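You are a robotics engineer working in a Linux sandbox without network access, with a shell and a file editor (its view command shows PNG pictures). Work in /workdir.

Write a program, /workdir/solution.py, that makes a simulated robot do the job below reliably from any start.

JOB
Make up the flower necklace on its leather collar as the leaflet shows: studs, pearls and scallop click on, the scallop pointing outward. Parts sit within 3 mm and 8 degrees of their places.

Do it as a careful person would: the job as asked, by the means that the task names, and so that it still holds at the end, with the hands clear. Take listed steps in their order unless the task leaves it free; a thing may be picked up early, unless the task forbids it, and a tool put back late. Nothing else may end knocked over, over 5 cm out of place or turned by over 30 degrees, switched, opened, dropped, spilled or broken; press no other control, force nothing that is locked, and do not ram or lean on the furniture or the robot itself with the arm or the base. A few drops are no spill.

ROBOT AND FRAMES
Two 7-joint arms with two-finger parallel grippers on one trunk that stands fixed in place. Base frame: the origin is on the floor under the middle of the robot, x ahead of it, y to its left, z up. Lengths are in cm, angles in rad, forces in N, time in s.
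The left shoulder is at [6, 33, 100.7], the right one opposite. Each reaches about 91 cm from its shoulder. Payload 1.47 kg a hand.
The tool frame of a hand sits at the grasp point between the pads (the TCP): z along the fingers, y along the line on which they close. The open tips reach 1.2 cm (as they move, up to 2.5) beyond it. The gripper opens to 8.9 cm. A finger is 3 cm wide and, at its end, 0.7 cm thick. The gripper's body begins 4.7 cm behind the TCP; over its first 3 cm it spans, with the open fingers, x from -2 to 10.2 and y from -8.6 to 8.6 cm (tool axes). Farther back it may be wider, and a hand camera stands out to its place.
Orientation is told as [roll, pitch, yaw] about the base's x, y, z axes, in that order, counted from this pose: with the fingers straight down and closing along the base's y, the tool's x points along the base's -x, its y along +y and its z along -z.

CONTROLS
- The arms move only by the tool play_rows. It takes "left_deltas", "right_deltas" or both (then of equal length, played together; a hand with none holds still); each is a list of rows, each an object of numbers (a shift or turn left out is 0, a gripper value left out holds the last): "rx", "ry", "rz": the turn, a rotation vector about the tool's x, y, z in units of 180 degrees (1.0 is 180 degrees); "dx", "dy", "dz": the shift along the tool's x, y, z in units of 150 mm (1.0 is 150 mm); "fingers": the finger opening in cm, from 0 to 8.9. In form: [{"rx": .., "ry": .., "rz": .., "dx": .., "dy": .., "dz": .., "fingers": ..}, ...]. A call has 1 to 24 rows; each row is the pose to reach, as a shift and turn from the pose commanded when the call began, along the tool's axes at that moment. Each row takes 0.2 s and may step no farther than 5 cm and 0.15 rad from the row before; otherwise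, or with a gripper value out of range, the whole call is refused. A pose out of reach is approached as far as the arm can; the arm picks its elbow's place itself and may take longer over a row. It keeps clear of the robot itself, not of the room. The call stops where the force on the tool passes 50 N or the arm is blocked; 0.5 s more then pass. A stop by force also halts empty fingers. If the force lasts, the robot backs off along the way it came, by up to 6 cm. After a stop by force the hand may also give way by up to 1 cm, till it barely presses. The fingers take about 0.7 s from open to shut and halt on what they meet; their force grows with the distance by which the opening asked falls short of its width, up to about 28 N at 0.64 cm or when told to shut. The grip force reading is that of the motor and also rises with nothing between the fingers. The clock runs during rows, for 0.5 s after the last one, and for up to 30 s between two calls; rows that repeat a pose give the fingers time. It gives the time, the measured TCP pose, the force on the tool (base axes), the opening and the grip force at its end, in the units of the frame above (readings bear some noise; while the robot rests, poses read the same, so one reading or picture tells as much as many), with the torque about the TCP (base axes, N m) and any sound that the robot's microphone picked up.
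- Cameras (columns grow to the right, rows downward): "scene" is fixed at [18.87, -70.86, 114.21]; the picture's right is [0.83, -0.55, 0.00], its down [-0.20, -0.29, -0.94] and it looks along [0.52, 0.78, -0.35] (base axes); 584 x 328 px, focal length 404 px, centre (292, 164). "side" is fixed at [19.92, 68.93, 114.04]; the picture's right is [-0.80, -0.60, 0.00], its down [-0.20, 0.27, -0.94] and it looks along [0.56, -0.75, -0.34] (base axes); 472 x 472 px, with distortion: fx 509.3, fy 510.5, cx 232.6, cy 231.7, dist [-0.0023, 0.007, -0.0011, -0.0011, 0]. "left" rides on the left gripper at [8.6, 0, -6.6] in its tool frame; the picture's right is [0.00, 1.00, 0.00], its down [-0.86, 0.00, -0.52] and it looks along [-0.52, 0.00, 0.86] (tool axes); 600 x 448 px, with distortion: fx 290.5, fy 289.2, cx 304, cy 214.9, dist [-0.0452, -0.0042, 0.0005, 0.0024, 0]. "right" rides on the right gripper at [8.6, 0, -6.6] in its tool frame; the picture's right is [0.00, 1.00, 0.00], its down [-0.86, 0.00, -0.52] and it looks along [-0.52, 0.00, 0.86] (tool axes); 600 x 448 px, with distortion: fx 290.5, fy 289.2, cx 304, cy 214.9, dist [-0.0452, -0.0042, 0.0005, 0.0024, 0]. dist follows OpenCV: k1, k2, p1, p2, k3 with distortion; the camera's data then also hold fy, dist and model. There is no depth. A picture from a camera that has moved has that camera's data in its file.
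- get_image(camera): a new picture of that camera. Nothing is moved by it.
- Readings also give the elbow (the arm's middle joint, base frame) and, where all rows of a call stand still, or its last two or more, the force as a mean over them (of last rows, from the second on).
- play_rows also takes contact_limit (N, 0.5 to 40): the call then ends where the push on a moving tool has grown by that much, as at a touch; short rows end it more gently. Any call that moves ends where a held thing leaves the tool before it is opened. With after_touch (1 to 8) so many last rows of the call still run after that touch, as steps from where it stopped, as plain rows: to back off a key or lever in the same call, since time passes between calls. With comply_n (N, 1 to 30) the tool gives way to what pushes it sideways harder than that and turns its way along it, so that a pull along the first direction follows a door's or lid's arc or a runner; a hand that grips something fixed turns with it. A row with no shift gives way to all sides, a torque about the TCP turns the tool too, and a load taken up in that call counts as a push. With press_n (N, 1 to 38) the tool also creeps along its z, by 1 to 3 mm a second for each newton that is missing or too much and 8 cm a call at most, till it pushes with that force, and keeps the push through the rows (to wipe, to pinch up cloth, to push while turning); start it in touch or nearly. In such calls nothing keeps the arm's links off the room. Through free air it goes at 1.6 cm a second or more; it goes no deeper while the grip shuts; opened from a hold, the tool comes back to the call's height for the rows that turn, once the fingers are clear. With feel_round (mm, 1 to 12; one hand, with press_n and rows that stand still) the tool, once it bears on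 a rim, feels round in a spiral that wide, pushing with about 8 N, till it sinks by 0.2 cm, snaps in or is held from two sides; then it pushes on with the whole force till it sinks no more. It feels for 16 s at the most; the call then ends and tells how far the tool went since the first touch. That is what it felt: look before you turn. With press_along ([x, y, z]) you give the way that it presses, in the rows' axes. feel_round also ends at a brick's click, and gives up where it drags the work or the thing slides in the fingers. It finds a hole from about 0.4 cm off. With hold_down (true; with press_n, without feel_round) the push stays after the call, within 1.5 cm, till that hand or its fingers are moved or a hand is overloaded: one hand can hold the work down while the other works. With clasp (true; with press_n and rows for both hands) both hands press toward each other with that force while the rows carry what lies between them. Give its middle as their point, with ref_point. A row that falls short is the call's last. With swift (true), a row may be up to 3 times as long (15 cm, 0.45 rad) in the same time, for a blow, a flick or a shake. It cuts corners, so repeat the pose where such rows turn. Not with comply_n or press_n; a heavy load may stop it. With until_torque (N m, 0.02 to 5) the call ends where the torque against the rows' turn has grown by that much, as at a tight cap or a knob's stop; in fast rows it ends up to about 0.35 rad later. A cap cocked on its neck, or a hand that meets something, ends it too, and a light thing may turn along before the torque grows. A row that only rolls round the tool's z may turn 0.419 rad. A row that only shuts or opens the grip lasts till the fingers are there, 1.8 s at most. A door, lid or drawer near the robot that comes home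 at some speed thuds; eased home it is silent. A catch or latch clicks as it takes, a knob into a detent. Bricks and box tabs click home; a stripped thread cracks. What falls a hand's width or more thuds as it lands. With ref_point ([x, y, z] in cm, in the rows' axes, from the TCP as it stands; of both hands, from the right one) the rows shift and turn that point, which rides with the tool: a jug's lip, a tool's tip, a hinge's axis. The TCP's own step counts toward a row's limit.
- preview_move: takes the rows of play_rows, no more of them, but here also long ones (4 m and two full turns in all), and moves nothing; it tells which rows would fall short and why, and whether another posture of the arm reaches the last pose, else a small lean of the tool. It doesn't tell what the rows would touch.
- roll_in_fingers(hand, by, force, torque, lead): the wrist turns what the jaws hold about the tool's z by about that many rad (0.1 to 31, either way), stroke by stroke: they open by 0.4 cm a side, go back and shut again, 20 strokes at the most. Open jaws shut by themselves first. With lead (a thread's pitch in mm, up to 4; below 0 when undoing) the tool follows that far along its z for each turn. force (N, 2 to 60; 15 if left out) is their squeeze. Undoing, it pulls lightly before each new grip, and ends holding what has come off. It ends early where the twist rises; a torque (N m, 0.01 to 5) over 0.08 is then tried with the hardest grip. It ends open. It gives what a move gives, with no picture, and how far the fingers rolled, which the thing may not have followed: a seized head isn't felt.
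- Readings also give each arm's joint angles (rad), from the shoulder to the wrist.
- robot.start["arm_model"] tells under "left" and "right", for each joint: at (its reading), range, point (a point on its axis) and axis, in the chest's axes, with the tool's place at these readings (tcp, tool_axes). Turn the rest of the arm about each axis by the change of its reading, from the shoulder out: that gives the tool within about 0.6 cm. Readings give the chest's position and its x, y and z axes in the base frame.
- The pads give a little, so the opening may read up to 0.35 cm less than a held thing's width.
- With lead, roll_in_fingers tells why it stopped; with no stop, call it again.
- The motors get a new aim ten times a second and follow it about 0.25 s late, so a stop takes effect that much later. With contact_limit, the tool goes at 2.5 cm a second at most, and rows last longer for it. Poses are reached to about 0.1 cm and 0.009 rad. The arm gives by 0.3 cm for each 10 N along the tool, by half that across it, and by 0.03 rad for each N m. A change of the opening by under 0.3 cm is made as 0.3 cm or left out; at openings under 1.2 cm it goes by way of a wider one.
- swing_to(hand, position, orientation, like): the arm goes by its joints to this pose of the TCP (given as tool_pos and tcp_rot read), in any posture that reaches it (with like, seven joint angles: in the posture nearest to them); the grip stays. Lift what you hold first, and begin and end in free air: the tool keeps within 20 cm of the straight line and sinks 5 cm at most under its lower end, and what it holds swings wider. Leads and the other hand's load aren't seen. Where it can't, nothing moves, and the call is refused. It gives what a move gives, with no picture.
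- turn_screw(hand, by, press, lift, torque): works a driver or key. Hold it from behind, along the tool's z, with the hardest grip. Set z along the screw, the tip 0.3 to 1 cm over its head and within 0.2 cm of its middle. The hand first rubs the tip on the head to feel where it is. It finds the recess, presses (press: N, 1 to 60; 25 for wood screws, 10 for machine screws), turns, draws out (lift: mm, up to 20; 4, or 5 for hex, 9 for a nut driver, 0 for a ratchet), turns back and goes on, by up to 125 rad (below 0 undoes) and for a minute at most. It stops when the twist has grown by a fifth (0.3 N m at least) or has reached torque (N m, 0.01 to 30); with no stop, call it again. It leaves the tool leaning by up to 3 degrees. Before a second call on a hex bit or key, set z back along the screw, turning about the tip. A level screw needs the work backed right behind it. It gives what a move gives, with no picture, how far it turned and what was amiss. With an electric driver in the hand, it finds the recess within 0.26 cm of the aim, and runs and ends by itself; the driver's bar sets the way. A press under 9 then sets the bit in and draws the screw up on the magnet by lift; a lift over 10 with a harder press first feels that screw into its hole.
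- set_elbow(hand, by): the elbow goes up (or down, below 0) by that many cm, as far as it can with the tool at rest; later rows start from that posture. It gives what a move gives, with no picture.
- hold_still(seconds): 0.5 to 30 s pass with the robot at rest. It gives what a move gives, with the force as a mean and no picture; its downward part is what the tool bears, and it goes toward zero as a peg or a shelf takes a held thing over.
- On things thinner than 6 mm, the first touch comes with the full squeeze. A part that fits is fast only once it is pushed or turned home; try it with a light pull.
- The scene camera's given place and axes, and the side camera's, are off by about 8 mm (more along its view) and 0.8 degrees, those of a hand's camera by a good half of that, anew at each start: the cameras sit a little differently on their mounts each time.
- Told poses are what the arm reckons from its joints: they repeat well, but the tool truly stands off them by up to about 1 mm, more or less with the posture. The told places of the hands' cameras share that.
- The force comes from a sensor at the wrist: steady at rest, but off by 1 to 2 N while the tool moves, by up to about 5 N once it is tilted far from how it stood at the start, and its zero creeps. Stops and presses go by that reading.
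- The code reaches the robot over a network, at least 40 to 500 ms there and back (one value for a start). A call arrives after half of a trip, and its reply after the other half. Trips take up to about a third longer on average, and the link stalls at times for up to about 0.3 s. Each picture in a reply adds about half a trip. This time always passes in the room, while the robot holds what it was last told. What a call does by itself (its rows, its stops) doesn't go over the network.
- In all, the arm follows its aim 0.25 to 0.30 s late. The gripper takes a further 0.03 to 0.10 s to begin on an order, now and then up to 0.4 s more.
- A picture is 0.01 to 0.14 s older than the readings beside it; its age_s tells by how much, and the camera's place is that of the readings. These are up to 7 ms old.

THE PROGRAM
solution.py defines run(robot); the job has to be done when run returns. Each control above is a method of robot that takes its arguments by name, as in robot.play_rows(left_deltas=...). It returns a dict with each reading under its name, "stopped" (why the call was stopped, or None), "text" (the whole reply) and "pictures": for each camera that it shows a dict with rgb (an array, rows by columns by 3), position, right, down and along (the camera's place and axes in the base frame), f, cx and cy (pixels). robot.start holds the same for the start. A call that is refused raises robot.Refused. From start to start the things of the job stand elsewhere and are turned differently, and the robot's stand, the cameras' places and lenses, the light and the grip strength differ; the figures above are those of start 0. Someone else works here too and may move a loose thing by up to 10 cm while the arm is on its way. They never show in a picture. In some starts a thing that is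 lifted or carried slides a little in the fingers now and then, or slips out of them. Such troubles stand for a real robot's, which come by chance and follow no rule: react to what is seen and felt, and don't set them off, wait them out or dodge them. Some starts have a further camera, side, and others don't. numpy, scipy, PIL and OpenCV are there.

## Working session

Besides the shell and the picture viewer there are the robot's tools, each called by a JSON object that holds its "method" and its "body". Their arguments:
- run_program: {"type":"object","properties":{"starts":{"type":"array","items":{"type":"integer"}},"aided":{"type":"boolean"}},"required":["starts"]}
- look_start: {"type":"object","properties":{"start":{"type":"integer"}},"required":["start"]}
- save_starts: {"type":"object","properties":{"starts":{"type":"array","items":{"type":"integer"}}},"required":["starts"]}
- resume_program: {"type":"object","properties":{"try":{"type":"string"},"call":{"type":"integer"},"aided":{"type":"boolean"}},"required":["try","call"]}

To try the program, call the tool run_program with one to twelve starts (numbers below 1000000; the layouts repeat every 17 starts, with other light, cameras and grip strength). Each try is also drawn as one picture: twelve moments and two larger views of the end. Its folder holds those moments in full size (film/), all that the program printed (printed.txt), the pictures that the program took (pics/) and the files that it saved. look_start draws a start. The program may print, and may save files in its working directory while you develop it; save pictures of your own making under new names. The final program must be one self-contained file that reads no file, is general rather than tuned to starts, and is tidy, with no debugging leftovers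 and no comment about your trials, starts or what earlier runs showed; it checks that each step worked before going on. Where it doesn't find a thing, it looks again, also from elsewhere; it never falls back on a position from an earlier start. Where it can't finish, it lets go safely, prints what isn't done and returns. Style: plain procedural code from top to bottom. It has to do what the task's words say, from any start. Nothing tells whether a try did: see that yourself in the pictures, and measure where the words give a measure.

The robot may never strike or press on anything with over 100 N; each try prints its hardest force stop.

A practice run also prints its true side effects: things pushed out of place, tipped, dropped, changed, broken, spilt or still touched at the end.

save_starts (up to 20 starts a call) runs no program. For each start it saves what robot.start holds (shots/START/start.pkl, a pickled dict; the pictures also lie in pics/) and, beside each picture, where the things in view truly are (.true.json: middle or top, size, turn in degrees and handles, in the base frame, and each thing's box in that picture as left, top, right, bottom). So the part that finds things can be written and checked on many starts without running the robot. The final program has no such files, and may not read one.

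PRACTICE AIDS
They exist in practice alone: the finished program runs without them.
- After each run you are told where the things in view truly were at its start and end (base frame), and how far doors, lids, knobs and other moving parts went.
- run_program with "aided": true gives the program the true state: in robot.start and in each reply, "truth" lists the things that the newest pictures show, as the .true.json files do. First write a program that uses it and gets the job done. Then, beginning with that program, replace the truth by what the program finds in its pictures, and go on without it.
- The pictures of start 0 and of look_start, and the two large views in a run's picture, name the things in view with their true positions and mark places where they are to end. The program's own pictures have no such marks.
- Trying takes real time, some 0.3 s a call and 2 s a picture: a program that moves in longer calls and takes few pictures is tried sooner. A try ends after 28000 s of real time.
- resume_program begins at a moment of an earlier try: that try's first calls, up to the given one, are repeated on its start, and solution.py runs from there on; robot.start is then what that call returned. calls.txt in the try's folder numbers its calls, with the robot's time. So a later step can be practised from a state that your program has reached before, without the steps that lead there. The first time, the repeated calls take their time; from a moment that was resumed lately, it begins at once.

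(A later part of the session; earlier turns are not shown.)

```bash
cd /workdir && cat build.sh && wc -l src/* && cat src/10_base.py src/20_collar.py
```

```text
cd /workdir/src; cat 10_base.py dev.py [2-9]*.py > ../solution.py; python3 -m pyflakes ../solution.py 2>/dev/null | head
  211 src/10_base.py
  264 src/20_collar.py
  148 src/30_parts.py
  104 src/40_plan.py
  206 src/50_hands.py
  157 src/60_job.py
   14 src/dev.py
 1104 total
"""Makes up the flower necklace on its leather collar, in the leaflet's order.

Lengths are in cm, angles in rad. The pose of a thing is [x, y, z, yaw], with z at its underside
(the collar's: at its top). A hand's stance is a heading and a lean: it leans toward its heading
to reach farther, with its camera on that side, so that the camera looks steeply between the pads.
"""
import cv2
import numpy as np
from scipy.ndimage import gaussian_filter, gaussian_filter1d
from scipy.optimize import least_squares
from scipy.spatial import cKDTree
from scipy.spatial.transform import Rotation

UP = np.array([0.0, 0.0, 1.0])
SIDE = {"left": 1.0, "right": -1.0}

# The collar in its own frame (x toward the neck opening): two rows of stitches, and the posts.
_OUT, _IN = np.linspace(-1, 1, 112), np.linspace(-1.797, 1.797, 70)
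OUTER_ROW = np.c_[np.polyval([-0.513, 3.932, -14.342, 24.778, -8.713], _OUT ** 2),
                  _OUT * np.polyval([0.09, -1.475, 8.046, -20.937, 21.845], _OUT ** 2)]
INNER_ROW = np.c_[4.335 - 6.223 * np.cos(_IN), 6.223 * np.sin(_IN)]
STITCHES = np.c_[np.r_[OUTER_ROW, INNER_ROW], np.zeros(182)]
TALL_POSTS = [(1.87, 7.66), (-2.49, 4.955), (-4.3, 0.0), (-2.49, -4.955), (1.87, -7.66)]
PEARL_POSTS = [(5.19, 6.88), (-1.87, 8.54), (-6.745, 3.6), (-6.745, -3.6), (-1.87, -8.54), (5.19, -6.88)]
SCALLOP_POST = (-8.12, 0.0)
TALL, SHORT = 1.45, 0.55
# What stands up from the board, as (x, y, radius, top): collar, neck ring, neck disc, locating pins, posts.
FIXTURES = ([(0.4, 0.0, 9.4, 0.0), (4.335, 0.0, 6.4, 0.0), (4.335, 0.0, 5.85, 0.4)]
            + [(x, y * side, 0.3, 0.3) for x, y in ((-5.95, 7.6), (2.95, 9.5)) for side in (1, -1)]
            + [(x, y, 0.22, TALL) for x, y in TALL_POSTS] + [(x, y, 0.22, SHORT) for x, y in PEARL_POSTS + [SCALLOP_POST]])
TABLE, TRAY, BOARD = -1.6, -0.75, -0.4  # heights of these surfaces from the collar's top
BOARD_HALF = 13.2
LEATHER = np.array([165.0, 112.0, 70.0])  # the collar's colour in neutral light

RADIUS = {"yellow flower": 1.5, "white flower": 1.7, "red flower": 2.0, "stud": 0.71, "pearl": 0.69, "scallop": 0.7}
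HEIGHT = {"yellow flower": 0.9, "white flower": 0.9, "red flower": 0.9, "stud": 1.35, "pearl": 1.3, "scallop": 0.9}
ROUND = ("stud", "pearl")
FLOWERS = ["yellow flower", "white flower", "red flower", "white flower", "yellow flower"]
# The leaflet's steps 2 to 5. Each place is (part, its pose on the collar, height of the post's top).
STEPS = [[(kind, (x, y, 0.0, np.pi / 2), TALL) for kind, (x, y) in zip(FLOWERS, TALL_POSTS)],
         [("stud", (*TALL_POSTS[k], 0.9, 0.0), TALL) for k in (4, 3, 0, 1, 2)],
         [("pearl", (x, y, 0.0, 0.0), SHORT) for x, y in PEARL_POSTS],
         [("scallop", (*SCALLOP_POST, 0.0, np.pi), SHORT)]]
# Spots to look at for parts (ahead of and outward from the collar): first the trays, then all around.
SEARCH = [[(-1, 22), (-3, 38)], [(-2, 2), (-13, 10), (-13, 30), (-5, 48), (8, 33), (8, 15)]]
ATTEMPTS = 9
TIP_GAP = 0.1  # the finger tips stay this far above a held part's underside
TOUCH_GIVE = 0.14  # by this much the arm reads lower than it is after a light touch
PRESS_POINT = np.array([-0.6, 0.0, 2.47])  # the point of the shut finger tips that presses, in the tool's frame


# ------------------------------------------------------------------ geometry

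def wrap(angle, period=2 * np.pi):
    return (angle + period / 2) % period - period / 2


def toward(heading):
    return np.array([np.cos(heading), np.sin(heading), 0.0])


def turn_z(yaw):
    c, s = np.cos(yaw), np.sin(yaw)
    return np.array([[c, -s, 0.0], [s, c, 0.0], [0.0, 0.0, 1.0]])


def placed(points, pose):
    """Points of a thing's own frame, in the base frame."""
    return np.asarray(points, float) @ turn_z(pose[3]).T + pose[:3]


def on_collar(job, hand, pose):
    """A pose of the collar's frame, in the base frame as this hand sees it."""
    collar = job["collar"][hand]
    return np.r_[placed(pose[:3], collar), collar[3] + pose[3]]


def apart(a, b):
    return np.hypot(a[0] - b[0], a[1] - b[1])


def tool_axes(roll, pitch, yaw):
    return Rotation.from_euler("xyz", [roll, pitch, yaw]).as_matrix() @ np.diag([-1.0, 1.0, -1.0])


def stance(heading, lean):
    return tool_axes(0.0, lean, heading - np.pi)


def heading_of(axes):
    return np.arctan2(axes[0, 1], -axes[1, 1])


def shoulder(hand):
    return np.array([6.0, 33.0 * SIDE[hand], 100.7])


def bearing(hand, point):
    away = point[:2] - shoulder(hand)[:2]
    return np.arctan2(away[1], away[0])


def stretch(hand, position, axes):
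    """The least distance from shoulder to wrist for this tool pose; the straight arm spans 64.9."""
    flange = position - 24.7 * axes[:, 2] - shoulder(hand)
    along = flange @ axes[:, 2]
    return np.hypot(along, np.sqrt(flange @ flange - along ** 2) - 7.6)


def tip_depth(opening):
    """How far the finger tips reach beyond the TCP."""
    return np.interp(opening, [0, 1.4, 2.2, 3.4, 4.6, 6, 8.9], [2.47, 2.53, 2.54, 2.49, 2.37, 2.14, 1.28])


# ------------------------------------------------------------------ motion

def measured(job, hand):
    now = job["now"]
    return np.array(now[hand + "_tool_pos"], float), tool_axes(*now[hand + "_tcp_rot"])


def force(job, hand):
    return np.array(job["now"][hand + "_wrist_force"], float)


def play(job, hand, poses, fingers=None, **options):
    """Plays tool poses as rows. job["aim"] follows the commanded pose, from which rows count."""
    start, axes = job["aim"][hand]
    rows = []
    for position, goal in poses:
        shift = axes.T @ (position - start) / 15.0
        turn = Rotation.from_matrix(axes.T @ goal).as_rotvec() / np.pi
        row = dict(zip(("dx", "dy", "dz", "rx", "ry", "rz"), map(float, np.r_[shift, turn])))
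        rows.append(row if fingers is None else dict(row, fingers=float(fingers)))
    try:
        job["now"] = job["robot"].play_rows(**{hand + "_deltas": rows}, **options)
    except job["robot"].Refused:
        note("REFUSED", rows[:2])  #dbg
        return False
    job["clicks"] += "snap" in job["now"]["text"]
    trace(job, hand, options)  #dbg
    position, axes = measured(job, hand)
    if not job["now"]["stopped"] and np.linalg.norm(position - poses[-1][0]) < 0.2:
        position = (position + poses[-1][0]) / 2
        axes = axes @ Rotation.from_rotvec(Rotation.from_matrix(axes.T @ poses[-1][1]).as_rotvec() / 2).as_matrix()
    job["aim"][hand] = (position, axes)
    return not job["now"]["stopped"]


def move(job, hand, goals, fingers=None, step=3.0, settle=1, **options):
    """Straight moves through the goals, each (position, axes). False if a force stopped them."""
    position, axes = job["aim"][hand]
    poses = []
    for goal, goal_axes in goals:
        turn = Rotation.from_matrix(axes.T @ goal_axes).as_rotvec()
        count = int(max(1, np.ceil(np.linalg.norm(goal - position) / step), np.ceil(np.linalg.norm(turn) / 0.13)))
        for part in np.arange(1, count + 1) / count:
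            poses.append((position + (goal - position) * part, axes @ Rotation.from_rotvec(turn * part).as_matrix()))
        position, axes = goal, goal_axes
    while poses:
        batch, poses = poses[:24 - settle], poses[24 - settle:]
        if not play(job, hand, batch + batch[-1:] * (0 if poses else settle), fingers, **options):
            return False
    return True


def shift(job, hand, by, **options):
    position, axes = job["aim"][hand]
    return move(job, hand, [(position + by, axes)], **options)


def set_fingers(job, hand, opening):
    play(job, hand, [job["aim"][hand]] * 3, opening)


def wrist_twist(job, hand):
    """The hand's heading from the arm's bearing; the wrist's last joint tells which way round."""
    position, axes = job["aim"][hand]
    guess = job["now"][hand + "_joint angles"][6] * SIDE[hand]
    return guess + wrap(heading_of(axes) - bearing(hand, position) - guess)


def travel(job, hand, position, heading, lean, height, **options):
    """Up to the height, across while the wrist turns within its range, and down to the position."""
    start, axes = job["aim"][hand]
    height = max(height, position[2])
    twist, start_lean = wrist_twist(job, hand), np.arcsin(np.clip(axes[2, 0], -1, 1))
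    end_twist = wrap(heading - bearing(hand, position))
    begin, end = np.r_[start[:2], max(height, start[2])], np.r_[position[:2], height]
    goals = [(begin, axes)] if begin[2] > start[2] + 0.1 else []
    count = int(max(1, np.linalg.norm(end - begin) // 9, abs(end_twist - twist) // 0.5))
    for part in np.arange(1, count + 1) / count:
        point = begin + (end - begin) * part
        goals.append((point, stance(bearing(hand, point) + twist + (end_twist - twist) * part,
                                    start_lean + (lean - start_lean) * part)))
    if height > position[2] + 0.01:
        goals.append((position, stance(heading, lean)))
    return move(job, hand, goals, **options)


def park(job, hand):
    """Takes a hand up and to its own side, clear of the work and of the other hand."""
    spot = np.array([55.0, 38.0 * SIDE[hand], 96.0])
    if np.linalg.norm(job["aim"][hand][0] - spot) > 2:
        shift(job, hand, max(0.0, 88.0 - job["aim"][hand][0][2]) * UP)
        travel(job, hand, spot, 0.0, 0.2, 96.0, step=4.0)


def take_turn(job, hand):
    park(job, "left" if hand == "right" else "right")


# ------------------------------------------------------------------ pictures

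def as_shot(picture):
    """A picture with its lens, and its camera's place and axes (rows) as they are told."""
    RAW[0] = picture["rgb"]  #dbg
    place = np.array(picture["position"], float)
    axes = np.array([picture["right"], picture["down"], picture["along"]], float)
    axes = Rotation.from_matrix(axes).as_matrix()
    lens = np.array([[picture["f"], 0, picture["cx"]], [0, picture.get("fy", picture["f"]), picture["cy"]], [0, 0, 1.0]])
    rgb = np.asarray(picture["rgb"], np.float32)
    return {"raw": rgb, "rgb": rgb, "lens": lens, "dist": np.array(picture.get("dist", np.zeros(5)), float),
            "place": place, "axes": axes}


def balanced(shot, gain):
    """The shot without its colour cast. A channel that is burnt out counts as the brightest one."""
    rgb = shot["raw"] * np.float32(gain)
    return dict(shot, rgb=np.where(shot["raw"] > 245, rgb.max(axis=2, keepdims=True), rgb))


def remounted(shot, error):
    """The shot with its camera shifted and turned, in the camera's own axes."""
    return dict(shot, place=shot["place"] + error[:3] @ shot["axes"],
                axes=Rotation.from_rotvec(error[3:]).as_matrix().T @ shot["axes"])


def photo(job, hand):
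    """A new picture from a hand, with the mount's error taken out and with the tool's pose."""
    reply = job["robot"].get_image(camera=hand)
    shot = as_shot(reply["pictures"][hand])
    job["n"] = shot["n"] = job.get("n", 0) + 1  #dbg
    place, axes = shot["place"], shot["axes"]
    position, tool = measured(job, hand)
    job["mount"][hand].append(np.r_[axes @ (position - place), (axes @ tool).ravel()])
    mount = np.median(job["mount"][hand], axis=0)
    shot["tool"] = (place + mount[:3] @ axes, axes.T @ Rotation.from_matrix(mount[3:].reshape(3, 3)).as_matrix())
    shot["opening"] = job["now"][hand + "_grip_width"]
    keep(job, shot, hand, reply)  #dbg
    return remounted(balanced(shot, job["gain"][hand]), job["eye"][hand])


def project(shot, points):
    """Pixels of base-frame points; those that the lens cannot see land far outside the picture."""
    seen = (points - shot["place"]) @ shot["axes"].T
    depth = np.maximum(seen[..., 2], 1e-3)
    x, y = seen[..., 0] / depth, seen[..., 1] / depth
    r2 = np.minimum(x * x + y * y, 2.5)
    k1, k2, p1, p2, k3 = shot["dist"]
    radial = 1 + r2 * (k1 + r2 * (k2 + r2 * k3))
    x, y = np.clip(x, -3, 3), np.clip(y, -3, 3)
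    lens = shot["lens"]
    return np.stack([(x * radial + 2 * p1 * x * y + p2 * (r2 + 2 * x * x)) * lens[0, 0] + lens[0, 2],
                     (y * radial + 2 * p2 * x * y + p1 * (r2 + 2 * y * y)) * lens[1, 1] + lens[1, 2]], axis=-1)


def on_level(shot, pixels, z):
    """Where the rays through the pixels meet the level z."""
    flat = cv2.undistortPoints(np.array(pixels, float).reshape(-1, 1, 2), shot["lens"], shot["dist"]).reshape(-1, 2)
    rays = np.c_[flat, np.ones(len(flat))] @ shot["axes"]
    return shot["place"] + rays * ((z - shot["place"][2]) / np.minimum(rays[:, 2], -1e-3))[:, None]


def sample(image, pixels, outside=0):
    return cv2.remap(image, pixels.astype(np.float32), None, cv2.INTER_LINEAR, borderValue=(outside,) * 4)


def level_grid(middle, half, pitch):
    steps = np.arange(-half, half + pitch / 2, pitch)
    x, y = np.meshgrid(middle[0] + steps, middle[1] + steps, indexing="ij")
    return np.stack([x, y, np.full_like(x, middle[2])], axis=-1)


# ------------------------------------------------------------------ the collar

def match_crescent(shot, middle, half, levels, yaws):
    """Score and rough pose of the tan crescent on its dark board, around the middle."""
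    rgb = cv2.GaussianBlur(shot["rgb"], (0, 0), 1.0)
    tan = (rgb[..., 0] - rgb[..., 2]) / (rgb.sum(axis=2) + 30)
    outline = np.r_[OUTER_ROW * 1.03, (INNER_ROW[::-1] - [4.335, 0]) * 0.96 + [4.335, 0]]
    grids = [level_grid([middle[0], middle[1], z], half + 11, 0.25) for z in levels]
    plans = [sample(tan, project(shot, grid)) for grid in grids]
    best = (-1.0, None)
    for yaw in yaws:
        pattern = np.zeros((89, 89), np.float32)
        corners = (outline @ turn_z(yaw)[:2, :2].T * 4 + 44)[:, ::-1]
        cv2.fillPoly(pattern, [np.int32(corners * 16)], 1, cv2.LINE_8, 4)
        for grid, plan in zip(grids, plans):
            _, score, _, (column, row) = cv2.minMaxLoc(cv2.matchTemplate(plan, pattern, cv2.TM_CCOEFF_NORMED))
            if score > best[0]:
                best = (score, np.r_[grid[row + 44, column + 44], yaw])
    return best


def bright_dots(shot):
    """Sub-pixel places of small pale dots on tan ground."""
    rgb = shot["rgb"]
    pale = cv2.GaussianBlur(np.log(0.6 * rgb[..., 2] + 0.4 * rgb[..., 1] + 15), (0, 0), 1.0)
    xx, yy, xy = (cv2.Sobel(pale, -1, dx, dy, scale=0.25) for dx, dy in ((2, 0), (0, 2), (1, 1)))
    peak = -(xx + yy) / 2
    roundness = peak - np.hypot((xx - yy) / 2, xy)
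    ground = cv2.GaussianBlur(rgb, (0, 0), 2.0)
    found = (peak == cv2.dilate(peak, np.ones((3, 3)))) & (roundness > 0.006) & (peak > 0.015)
    found &= ground[..., 0] > 1.25 * ground[..., 2]
    found &= peak > 0.3 * np.sort(peak[found])[-100:].min(initial=1.0)
    row, column = np.nonzero(found[3:-3, 3:-3])
    row, column = row + 3, column + 3
    middle = peak[row, column]
    dots = []
    for at, before, after in ((column, peak[row, column - 1], peak[row, column + 1]),
                              (row, peak[row - 1, column], peak[row + 1, column])):
        dots.append(at + (after - before) / (2 * (2 * middle - before - after) + 1e-9))
    return np.array(dots).T


def pair_stitches(shot, collar, dots, reach):
    """The stitches that have a dot within reach (pixels), and those dots."""
    gap, nearest = cKDTree(dots).query(project(shot, placed(STITCHES, collar)))
    return STITCHES[gap < reach], dots[nearest[gap < reach]]


def lock_stitches(shot, collar):
    """Pairs stitches with dots from a rough pose, first row to row and then one to one."""
    dots = bright_dots(shot)
    if len(dots) < 40:
        return STITCHES[:0], dots[:0]
    rows = np.r_[OUTER_ROW, INNER_ROW]
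    normals = np.r_[np.gradient(OUTER_ROW, axis=0), np.gradient(INNER_ROW, axis=0)] @ [[0, -1], [1, 0]]
    normals /= np.linalg.norm(normals, axis=1)[:, None]
    tree, error = cKDTree(rows), np.zeros(6)
    stiffness = np.array([0.1, 0.1, 0.1, 3, 3, 1])

    def in_plan(error, pixels):
        return ((on_level(remounted(shot, error), pixels, collar[2]) - collar[:3]) @ turn_z(collar[3]))[:, :2]

    for reach in (0.45, 0.3, 0.2, 0.12, 0.07):
        points = in_plan(error, dots)
        gap, j = tree.query(points)
        near = (gap < 0.25 + reach) & (abs(((points - rows[j]) * normals[j]).sum(axis=1)) < reach)
        j, pixels = j[near], dots[near]
        if len(j) < 30:
            return STITCHES[:0], dots[:0]
        error = least_squares(lambda e: np.r_[((in_plan(e, pixels) - rows[j]) * normals[j]).sum(axis=1), e * stiffness * reach],
                              error, loss="soft_l1", f_scale=reach / 4).x
    shot = remounted(shot, error)
    trials = []
    for yaw in np.arange(-0.06, 0.061, 0.004):
        for sideways in np.arange(-0.12, 0.121, 0.04):
            trial = np.r_[placed([0, sideways, 0], collar), collar[3] + yaw]
            trials.append((len(pair_stitches(shot, trial, dots, 1.0)[0]), tuple(trial)))
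    collar, error = np.array(max(trials)[1]), np.zeros(6)
    for reach in (1.5, 1.0, 0.8):
        stitches, pixels = pair_stitches(remounted(shot, error), collar, dots, reach)
        if len(stitches) < 20:
            break
        error = least_squares(lambda e: (project(remounted(shot, e), placed(stitches, collar)) - pixels).ravel(), error).x
    return stitches, pixels


def solve_mount(views, collar):
    """The camera's mounting error and the collar's pose that explain all the views' stitches."""
    def misfit(x):
        slack = x[10:].reshape(-1, 6)
        pixels = [(project(remounted(remounted(shot, x[:6]), own), placed(stitches, x[6:10])) - dots).ravel()
                  for (shot, stitches, dots), own in zip(views, slack)]
        return np.concatenate(pixels + [(slack * [15, 15, 15, 500, 500, 500]).ravel(), x[:6] * [0.3, 0.3, 0.3, 20, 20, 20]])

    x = least_squares(misfit, np.r_[np.zeros(6), collar, np.zeros(6 * len(views))], x_scale="jac").x
    return x[:6], x[6:10], abs(x[10:].reshape(-1, 6)[:, :3]).max(axis=1)


def track_collar(job, hand, shot):
    """Renews the collar's pose, which has some play between its pins, from the stitches in a picture."""
    home, last, dots = job["home"][hand], job["collar"][hand], bright_dots(shot)
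    if len(dots) < 25:
        return
    points, best = on_level(shot, dots, last[2])[:, :2], (-1.0, last)
    x, y = home[:2, None, None] + np.mgrid[-20:21, -20:21] * 0.02
    for yaw in home[3] + np.arange(-7, 8) * 0.004:  # each pair of a dot and a stitch votes for a shift
        shifts = (points[:, None] - placed(STITCHES, np.r_[home[:3], yaw])[:, :2]).reshape(-1, 2)
        votes = gaussian_filter(np.histogram2d(*shifts[abs(shifts).max(axis=1) < 0.41].T, 41, [(-0.41, 0.41)] * 2)[0], 2.0)
        votes *= np.exp(-2 * ((x - last[0]) ** 2 + (y - last[1]) ** 2 + (7 * (yaw - last[3])) ** 2))
        if votes.max() > best[0]:
            best = (votes.max(), np.array([x.flat[votes.argmax()], y.flat[votes.argmax()], last[2], yaw]))
    pose = best[1]
    for reach in (2.0, 1.3, 1.0):
        stitches, pixels = pair_stitches(shot, pose, dots, reach)
        if len(stitches) < 25:
            note("no stitches", len(stitches))  #dbg
            return
        pose = least_squares(lambda x: np.r_[(project(shot, placed(stitches, x)) - pixels).ravel(), 3 * (x[2] - home[2])],
                             pose, loss="soft_l1", f_scale=0.3).x
    note("collar", len(stitches), pose[:3], "%.3f" % pose[3])  #dbg
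    if apart(pose, home) < 0.5 and abs(pose[3] - home[3]) < 0.032:
        job["collar"][hand] = pose


def look_from(job, hand, camera, heading, lean):
    """A picture with the hand's camera at that place, or as near to it as the arm reaches."""
    axes = stance(heading, lean)
    position = camera - axes @ [8.6, 0, -6.6]
    inward = -toward(bearing(hand, position))
    while stretch(hand, position, axes) > 63.5 and apart(position, shoulder(hand)) > 40:
        position = position + 0.5 * inward
    travel(job, hand, position, heading, lean, job["collar"][hand][2] + 7, fingers=8.9, settle=2)
    return photo(job, hand)


def look_down(job, hand, spot, heading=None, lean=0.45):
    return look_from(job, hand, spot[:3] + 19 * UP, bearing(hand, spot) if heading is None else heading, lean)


def look_at(job, hand, target, heading, lean, distance):
    return look_from(job, hand, target - distance * stance(heading, lean) @ [-0.52, 0, 0.855], heading, lean)


def find_collar(job):
    """A rough pose of the collar from the fixed cameras, or else from a hand over the table; or None."""
    best = (0.6, None)
    for camera in [name for name in ("side", "scene", "right", "left") if name in job["robot"].start["pictures"]]:
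        if camera in SIDE:
            travel(job, camera, np.array([58.0, 14.0 * SIDE[camera], 98.0]), 0.0, 0.55, 98.0)
        shot = as_shot(job["robot"].get_image(camera=camera)["pictures"][camera])
        found = match_crescent(shot, (68.0, 0.0), 22, np.arange(72.0, 80.1, 2.0), np.arange(-np.pi, np.pi, 0.1))
        note("rough", camera, *found)  #dbg
        best = max(best, found, key=lambda match: match[0])
        if camera in SIDE:
            park(job, camera)
        if best[0] > 0.8:
            break
    return best[1]


def calibrate(job, hand, nearer):
    """Looks at the collar from several sides to learn the camera's true mount and its colour cast."""
    collar, views, leather = job["collar"][hand], [], []
    ahead = bearing(hand, collar)
    for twist, lean, distance in ((0, 0.3, 21), (0, 0.6, 16.5), (1.3, 0.4, 16), (1.3, 0.1, 16), (0, 0.05, 16),
                                  (-1.3, 0.1, 16), (-1.3, 0.4, 16), (-0.6, 0.3, 15), (0.6, 0.3, 15), (0, 0.2, 15)):
        shot = look_at(job, hand, placed([-3.0, 0, 0], collar), ahead + twist, lean, distance - nearer)
        spread = 0.2 if leather else np.pi
        score, rough = match_crescent(shot, collar, 3 if leather else 8, collar[2] + np.arange(-5, 5.1, 0.5),
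                                      collar[3] + np.arange(-spread, spread, 0.05))
        if score < 0.6:
            continue
        if not leather:
            collar = job["collar"][hand] = rough
        patch = project(shot, level_grid(placed([-5.8, 0, 0], rough), 2.0, 0.2))
        leather.append(np.median(sample(shot["raw"], patch), axis=(0, 1)))
        job["gain"][hand] = LEATHER / np.maximum(np.median(leather, axis=0), 1)
        stitches, dots = lock_stitches(balanced(shot, job["gain"][hand]), rough)
        note("view", hand, shot["n"], score, rough, len(stitches))  #dbg
        if len(stitches) >= 70:
            views.append((shot, stitches, dots))
        if len(views) >= 7:
            break
    while len(views) >= 4:
        error, collar, slack = solve_mount(views, collar)
        note("mount", hand, error, collar, slack, np.median(leather, axis=0))  #dbg
        if slack.max() < 0.08:
            job["eye"][hand], job["collar"][hand], job["home"][hand] = error, collar, collar
            return True
        del views[slack.argmax()]
    return False
```

```bash
cd /workdir && cat src/30_parts.py src/40_plan.py
```

```text
# ------------------------------------------------------------------ the parts

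def lathe(profile, at=(0.0, 0.0, 0.0)):
    return np.array([radius * toward(angle) + z * UP + at for radius, z in profile for angle in np.arange(24) * np.pi / 12])


def dome(radius, foot, top, power=2.0):
    angles = np.linspace(0, 1.5, 7)
    return list(zip(radius * np.cos(angles) ** (2 / power), foot + (top - foot) * np.sin(angles) ** (2 / power)))


def convex_pieces(kind):
    """A part's shape in its own frame, as clouds of points whose hulls make it up."""
    if kind == "pearl":
        return [lathe([(0.467, 0.0), (0.618, 0.3)] + dome(0.679, 0.595, 1.29, 2.36))]
    if kind == "stud":
        return [lathe([(0.665, 0.44)] + dome(0.67, 0.62, 1.32, 2.7))]
    if kind == "scallop":
        fan = [(1.07, 0, 0) + 2.165 * toward(a) for a in np.linspace(-1.025, 1.025, 9)] + [(0.55, 0.63, 0), (0.55, -0.63, 0)]
        return [lathe(dome(0.712, 0.78, 0.9)), np.r_[fan, fan + 0.72 * UP]]
    petal = dome(0.356 * RADIUS[kind], 0.477, 0.96) + dome(0.356 * RADIUS[kind], 0.477, 0.0)[1:]
    return [lathe(petal, 0.65 * RADIUS[kind] * toward(k * np.pi / 3)) for k in range(6)] + [lathe([(0.65, 0.0), (0.65, 0.9)])]


SHAPES = {kind: convex_pieces(kind) for kind in RADIUS}


def finger_points(narrowest, widest):
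    """Points (tool frame) on the ends of the two fingers, as they move between these openings."""
    tip = tip_depth(narrowest)
    one = np.array([(x, y, tip - up) for x in np.linspace(-1.5, 1.5, 13) for up, thick in ((0, 0.68), (0.9, 0.8), (1.8, 1.1), (3.6, 1.1))
                    for y in np.linspace(narrowest / 2, widest / 2 + thick, 4)])
    return one, one * [1, -1, 1]


def silhouette(shot, kind, pose):
    """The points of a part (own frame) that form its outline in a picture, and the outline's normals."""
    hulls = []
    position, axes = shot["tool"]
    fingers = [position + side @ axes.T for side in finger_points(shot["opening"], shot["opening"] + 0.3)]
    for piece in SHAPES[kind] + fingers:
        flat = project(shot, placed(piece, pose) if len(hulls) < len(SHAPES[kind]) else piece)
        order = cv2.convexHull(np.float32(flat), returnPoints=False).ravel()
        order = np.r_[order, order[0]]
        sides = np.diff(flat[order], axis=0)
        lengths = np.linalg.norm(sides, axis=1) + 1e-9
        hulls.append((piece[order], flat[order], np.r_[0, np.cumsum(lengths)], sides @ [[0, -1], [1, 0]] / lengths[:, None]))
    points, normals = [], []
    for hull in hulls[:len(SHAPES[kind])]:
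        corners, _, way, outward = hull
        marks = np.linspace(0, way[-1], int(np.clip(way[-1] / 1.3, 8, 200)), endpoint=False)
        along = np.stack([np.interp(marks, way, corners[:, k]) for k in range(3)], axis=1)
        pixels, free = project(shot, placed(along, pose)), np.ones(len(marks), bool)
        for other in hulls:
            if other is not hull and other[0][:, 2].max() > corners[:, 2].min():
                free &= (pixels @ other[3].T - (other[1][:-1] * other[3]).sum(axis=1)).max(axis=1) > 1.0
        points.append(along[free])
        normals.append(outward[np.searchsorted(way, marks, "right") - 1][free])
    return np.concatenate(points), np.concatenate(normals)


def nearest_edges(shot, kind, pixels, normals, reach):
    """The sharpest change of colour along each normal (for a stud: the end of turquoise), and whether there is one."""
    if not len(pixels):
        return pixels, np.zeros(0, bool)
    steps = np.arange(-reach - 1, reach + 1.01, 0.25)
    lines = np.float32(pixels[:, None] + normals[:, None] * steps[:, None])
    tones = np.sqrt(np.maximum(cv2.remap(shot["rgb"], lines, None, cv2.INTER_CUBIC), 0) + 10)
    tones = tones - 0.5 * tones.mean(axis=2, keepdims=True)
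    change = tones[:, 8:] - tones[:, :-8]
    change = change @ [0.8, -0.5, -0.3] if kind == "stud" else np.linalg.norm(change, axis=2)
    change = gaussian_filter1d(change, 1.5, axis=1)
    best = change.argmax(axis=1)
    found = (best > 0) & (best < change.shape[1] - 1) & (change.max(axis=1) > 0.5)
    return pixels + normals * steps[4 + best, None], found


def fit_part(shots, kind, pose, z_slack=0.001, yaw_slack=3.0):
    """The pose whose outline suits the pictures best, and the share of the outline that they confirm."""
    start = pose = np.array(pose, float)
    stiffness = np.array([0.3, 0.3, 1 / z_slack, 1e3 if kind in ROUND else 1 / yaw_slack])
    for reach in (4, 3, 2, 1.5):
        gaps, slopes, count = [], [], 0
        for shot in shots:
            points, normals = silhouette(shot, kind, pose)
            pixels = project(shot, placed(points, pose))
            edges, found = nearest_edges(shot, kind, pixels, normals, reach)
            nudged = np.array([project(shot, placed(points, pose + nudge)) for nudge in np.eye(4) * 1e-3])
            gaps.append(((edges - pixels) * normals).sum(axis=1)[found])
            slopes.append(((nudged - pixels) * normals * 1e3).sum(axis=2).T[found])
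            count += len(points)
        gaps, slopes, step = np.concatenate(gaps), np.concatenate(slopes), np.zeros(4)
        for _ in range(6):
            weighted = slopes.T / (1 + ((gaps - slopes @ step) * 3 / reach) ** 2)
            step = np.linalg.solve(weighted @ slopes + np.diag(stiffness ** 2), weighted @ gaps + stiffness ** 2 * (start - pose))
        pose = pose + step
    return pose, (abs(gaps - slopes @ step) < (1.5 if kind == "scallop" else 1.0)).sum() / max(count, 25)


def colour_maps(rgb):
    """Where a plan view (0.1 cm a pixel) has each of the parts' colours."""
    tone = np.log(rgb + 8)
    warm, gold = tone[..., 0] - tone[..., 1], tone[..., 1] - tone[..., 2]
    ground = cv2.medianBlur(np.uint8(np.clip(rgb[..., 2], 0, 255)), 61)
    white = (abs(warm - 0.05) < 0.15) & (abs(gold - 0.05) < 0.16) & (rgb[..., 2] > 1.3 * ground + 5)
    pink = (abs(warm - 0.37) < 0.23) & (gold < 0.22) & (rgb[..., 0] > 85)
    return {"red flower": (warm > 0.6) & (gold < 0.5), "white flower": white, "yellow flower": (gold > 0.72) & (warm < 0.45),
            "scallop": pink, "stud": warm < -0.45, "pearl": white}


def spot_parts(shot, middle, half, least):
    """The parts within half of the middle, about on its level, of whose outline the picture confirms that share."""
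    grid = level_grid(middle[:3] + 0.6 * UP, half + 3, 0.1)
    maps = colour_maps(sample(shot["rgb"], project(shot, grid)))
    away = np.hypot(*np.mgrid[-30:31, -30:31]) * 0.1
    angles = np.arange(72) * np.pi / 36
    parts = []
    for kind, colour in maps.items():
        radius = 1.35 if kind == "scallop" else RADIUS[kind]
        inner, outer = away < 0.75 * radius, abs(away - 1.2 * radius - 0.25) < 0.2
        score = cv2.filter2D(np.float32(colour), -1, inner / inner.sum() - outer / outer.sum())
        score = cv2.GaussianBlur(score, (0, 0), 1.5)[30:-30, 30:-30]
        for _ in range(24):
            _, best, _, (column, row) = cv2.minMaxLoc(score)
            if best < 0.55:
                break
            cv2.circle(score, (column, row), int(15 * radius), 0, -1)
            row, column = row + 30, column + 30
            pose = np.r_[grid[row, column, :2], middle[2], 0.0]
            if kind == "pearl" and any(name == "white flower" and apart(pose, other) < 1.7 for name, other in parts):
                continue
            around = (np.c_[np.sin(angles), np.cos(angles)] * 10)[None]
            if kind == "scallop":
                cap = sample(np.float32(maps["yellow flower"]), around * 1.8 + [column, row])[0]
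                pose[3] = np.angle(-cap @ np.exp(1j * angles))
                pose[:3] -= 1.85 * toward(pose[3])
            elif "flower" in kind:
                petals = sample(np.float32(colour), around * 0.9 * radius + [column, row])[0]
                pose[3] = np.angle(petals @ np.exp(6j * angles)) / 6
            pose, support = fit_part([shot], kind, pose, z_slack=0.15)
            if kind == "scallop":  # its ribs can pass for its sides
                fits = [fit_part([shot], kind, pose + [0, 0, 0, turn], z_slack=0.15) for turn in (0, -0.12, 0.12, -0.24, 0.24)]
                pose, support = max(fits, key=lambda fit: fit[1])
            SEEN.append((kind, pose, best, support))  #dbg
            if support > least:
                parts.append((kind, pose))
    return parts

# ------------------------------------------------------------------ what lies where

def note_parts(job, hand, shot, middle, half):
    """Renews the list of loose parts around the middle from a picture."""
    seen = spot_parts(shot, middle, half, 0.63)
    for name, pose, _ in job["done"]:
        pixel = project(shot, on_collar(job, hand, pose)[:3] + 0.6 * UP)
        alike = ("pearl", name) if name == "white flower" else (name,)
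        seen = [(kind, part) for kind, part in seen
                if kind not in alike or apart(part, on_level(shot, pixel, part[2] + 0.6)[0]) > RADIUS[name] + 0.3]
    kept = [(kind, pose) for kind, pose in job["loose"] if apart(pose, middle) > 4.0
            and not any(kind == name and apart(pose, other) < 1.3 for name, other in seen)]
    job["loose"] = kept + seen


def note_ledges(job, hand, shot, middle):
    """Notes where the felt of a tray or the board lies around the middle: they stand above the table."""
    collar = job["collar"][hand]
    grid = level_grid([middle[0], middle[1], collar[2] + TRAY], 4.8, 0.4)
    rgb = sample(cv2.GaussianBlur(shot["rgb"], (0, 0), 2.0), project(shot, grid))
    points = grid[(rgb[..., 0] < 1.1 * rgb[..., 2]) & (rgb[..., 2] > 45)]
    points = points[np.hypot(*(points - middle[:3])[:, :2].T) > 2.0]
    board = abs((points - collar[:3]) @ turn_z(collar[3])[:, 1]) < BOARD_HALF + 0.5
    job["ledges"] = [(x, y, 0.4 if high else 0.9, collar[2] + (BOARD if high else TRAY)) for (x, y, _), high in zip(points, board)]


def obstacles(job, hand):
    """All known things as upright cylinders: rows of x, y, radius and top."""
    things = list(job["ledges"])
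    for x, y, radius, top in FIXTURES:
        x, y, top = placed([x, y, top], job["collar"][hand])
        things.append((x, y, radius, top))
    for kind, pose in job["loose"] + [(kind, on_collar(job, hand, pose)) for kind, pose, _ in job["done"]]:
        things.append((pose[0], pose[1], RADIUS[kind], pose[2] + HEIGHT[kind]))
        if kind == "scallop":
            things.append((*placed([1.7, 0, 0], pose)[:2], 1.75, pose[2] + 0.75))
    return np.array(things)


def safe_height(job, hand, start, end):
    """A level that is clear of everything near the line from start to end."""
    things = obstacles(job, hand)
    line = np.linspace(start[:2], end[:2], 30)
    near = np.linalg.norm(things[:, None, :2] - line, axis=2).min(axis=1) - things[:, 2] < 4.5
    return max([start[2], end[2], *things[near, 3]]) + 0.7


# ------------------------------------------------------------------ choosing a stance

def rate_stances(job, hand, point, in_tool, openings, headings, lean):
    """How well each heading suits for bringing a point of the tool to the point: reach and room for the fingers."""
    things = obstacles(job, hand)
    away = np.hypot(*(things[:, :2] - point[:2]).T)
    own = (away < 0.6) | ((away < 2.0) & (things[:, 2] == 1.75))
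    things = things[~own & (away - things[:, 2] < 5) & (things[:, 3] > point[2] - (0.6 if openings[1] == 0 else -0.2))]
    fingers = np.concatenate(finger_points(*openings)) - in_tool * [1, 0, 1]
    merits = []
    for heading in headings:
        axes = stance(heading, lean)
        twist, span = abs(wrap(heading - bearing(hand, point))), stretch(hand, point - axes @ in_tool, axes)
        if twist > 1.8 or span > 63.3:
            merits.append(-np.inf)
            continue
        spots = (point + fingers @ axes.T)[:, None]
        beside = np.linalg.norm(spots[..., :2] - things[:, :2], axis=2) - things[:, 2]
        room = np.maximum(beside, 1.5 * (spots[..., 2] - things[:, 3])).min(initial=0.4)
        merits.append(4 * room - 0.2 * twist - 0.3 * max(0, span - 62))
    return np.array(merits)


def grasp_point(job, hand, kind, lean):
    """Where in the tool's frame a part's underside is to lie: near the lower corner of the leaning fingers."""
    ahead, up = np.array([np.cos(lean), 0, np.sin(lean)]), np.array([np.sin(lean), 0, -np.cos(lean)])
    inset = np.clip((0.53 * np.cos(lean) - 0.25) / np.sin(lean), 0.2, 0.35 if kind == "scallop" else 1.1)
    return np.array([-1.5, job["middle"][hand], tip_depth(2 * RADIUS[kind])]) + inset * ahead - TIP_GAP * up


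def plan_grasp(job, hand, kind, pose, goal):
    """(heading to pick, heading to place, lean), or None. One lean for both keeps the part upright."""
    width, best = 2 * RADIUS[kind], (-np.inf, None)
    turns = np.pi + np.arange(1 if kind == "scallop" else 48) * np.pi / 24
    groups = 1 if kind in ROUND + ("scallop",) else 8
    for lean in (0.15, 0.22, 0.29, 0.36, 0.43, 0.5, 0.58, 0.68, 0.8):
        in_tool = grasp_point(job, hand, kind, lean)
        picks = rate_stances(job, hand, pose[:3], in_tool, (width, width + 1.0), pose[3] + turns, lean).reshape(-1, groups)
        puts = rate_stances(job, hand, goal[:3], in_tool, (width, width + 0.6), goal[3] + turns, lean).reshape(-1, groups)
        picks += job["vary"] * job["dice"].random(picks.shape)
        merits = picks.max(axis=0) + puts.max(axis=0) - 1.5 * abs(lean - 0.3)
        k = merits.argmax()
        if merits[k] > best[0]:
            best = (merits[k], (pose[3] + turns[picks[:, k].argmax() * groups + k], goal[3] + turns[puts[:, k].argmax() * groups + k], lean))
    note("plan", kind, best[0], best[1] and np.r_[wrap(np.array(best[1][:2])), best[1][2]])  #dbg
    return best[1]


def plan_press(job, hand, top):
    """(heading, lean) for pressing on a part's top with the shut fingers, as upright as the arm's reach allows."""
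    headings, best = bearing(hand, top) + np.arange(-9, 10) * 0.15, (-np.inf, (bearing(hand, top), 0.45))
    for lean in np.arange(0.02, 0.6, 0.05):
        merits = rate_stances(job, hand, top, PRESS_POINT, (0, 0), headings, lean) - 2 * lean
        if merits.max() > best[0]:
            best = (merits.max(), (headings[merits.argmax()], lean))
    return best[1]
```

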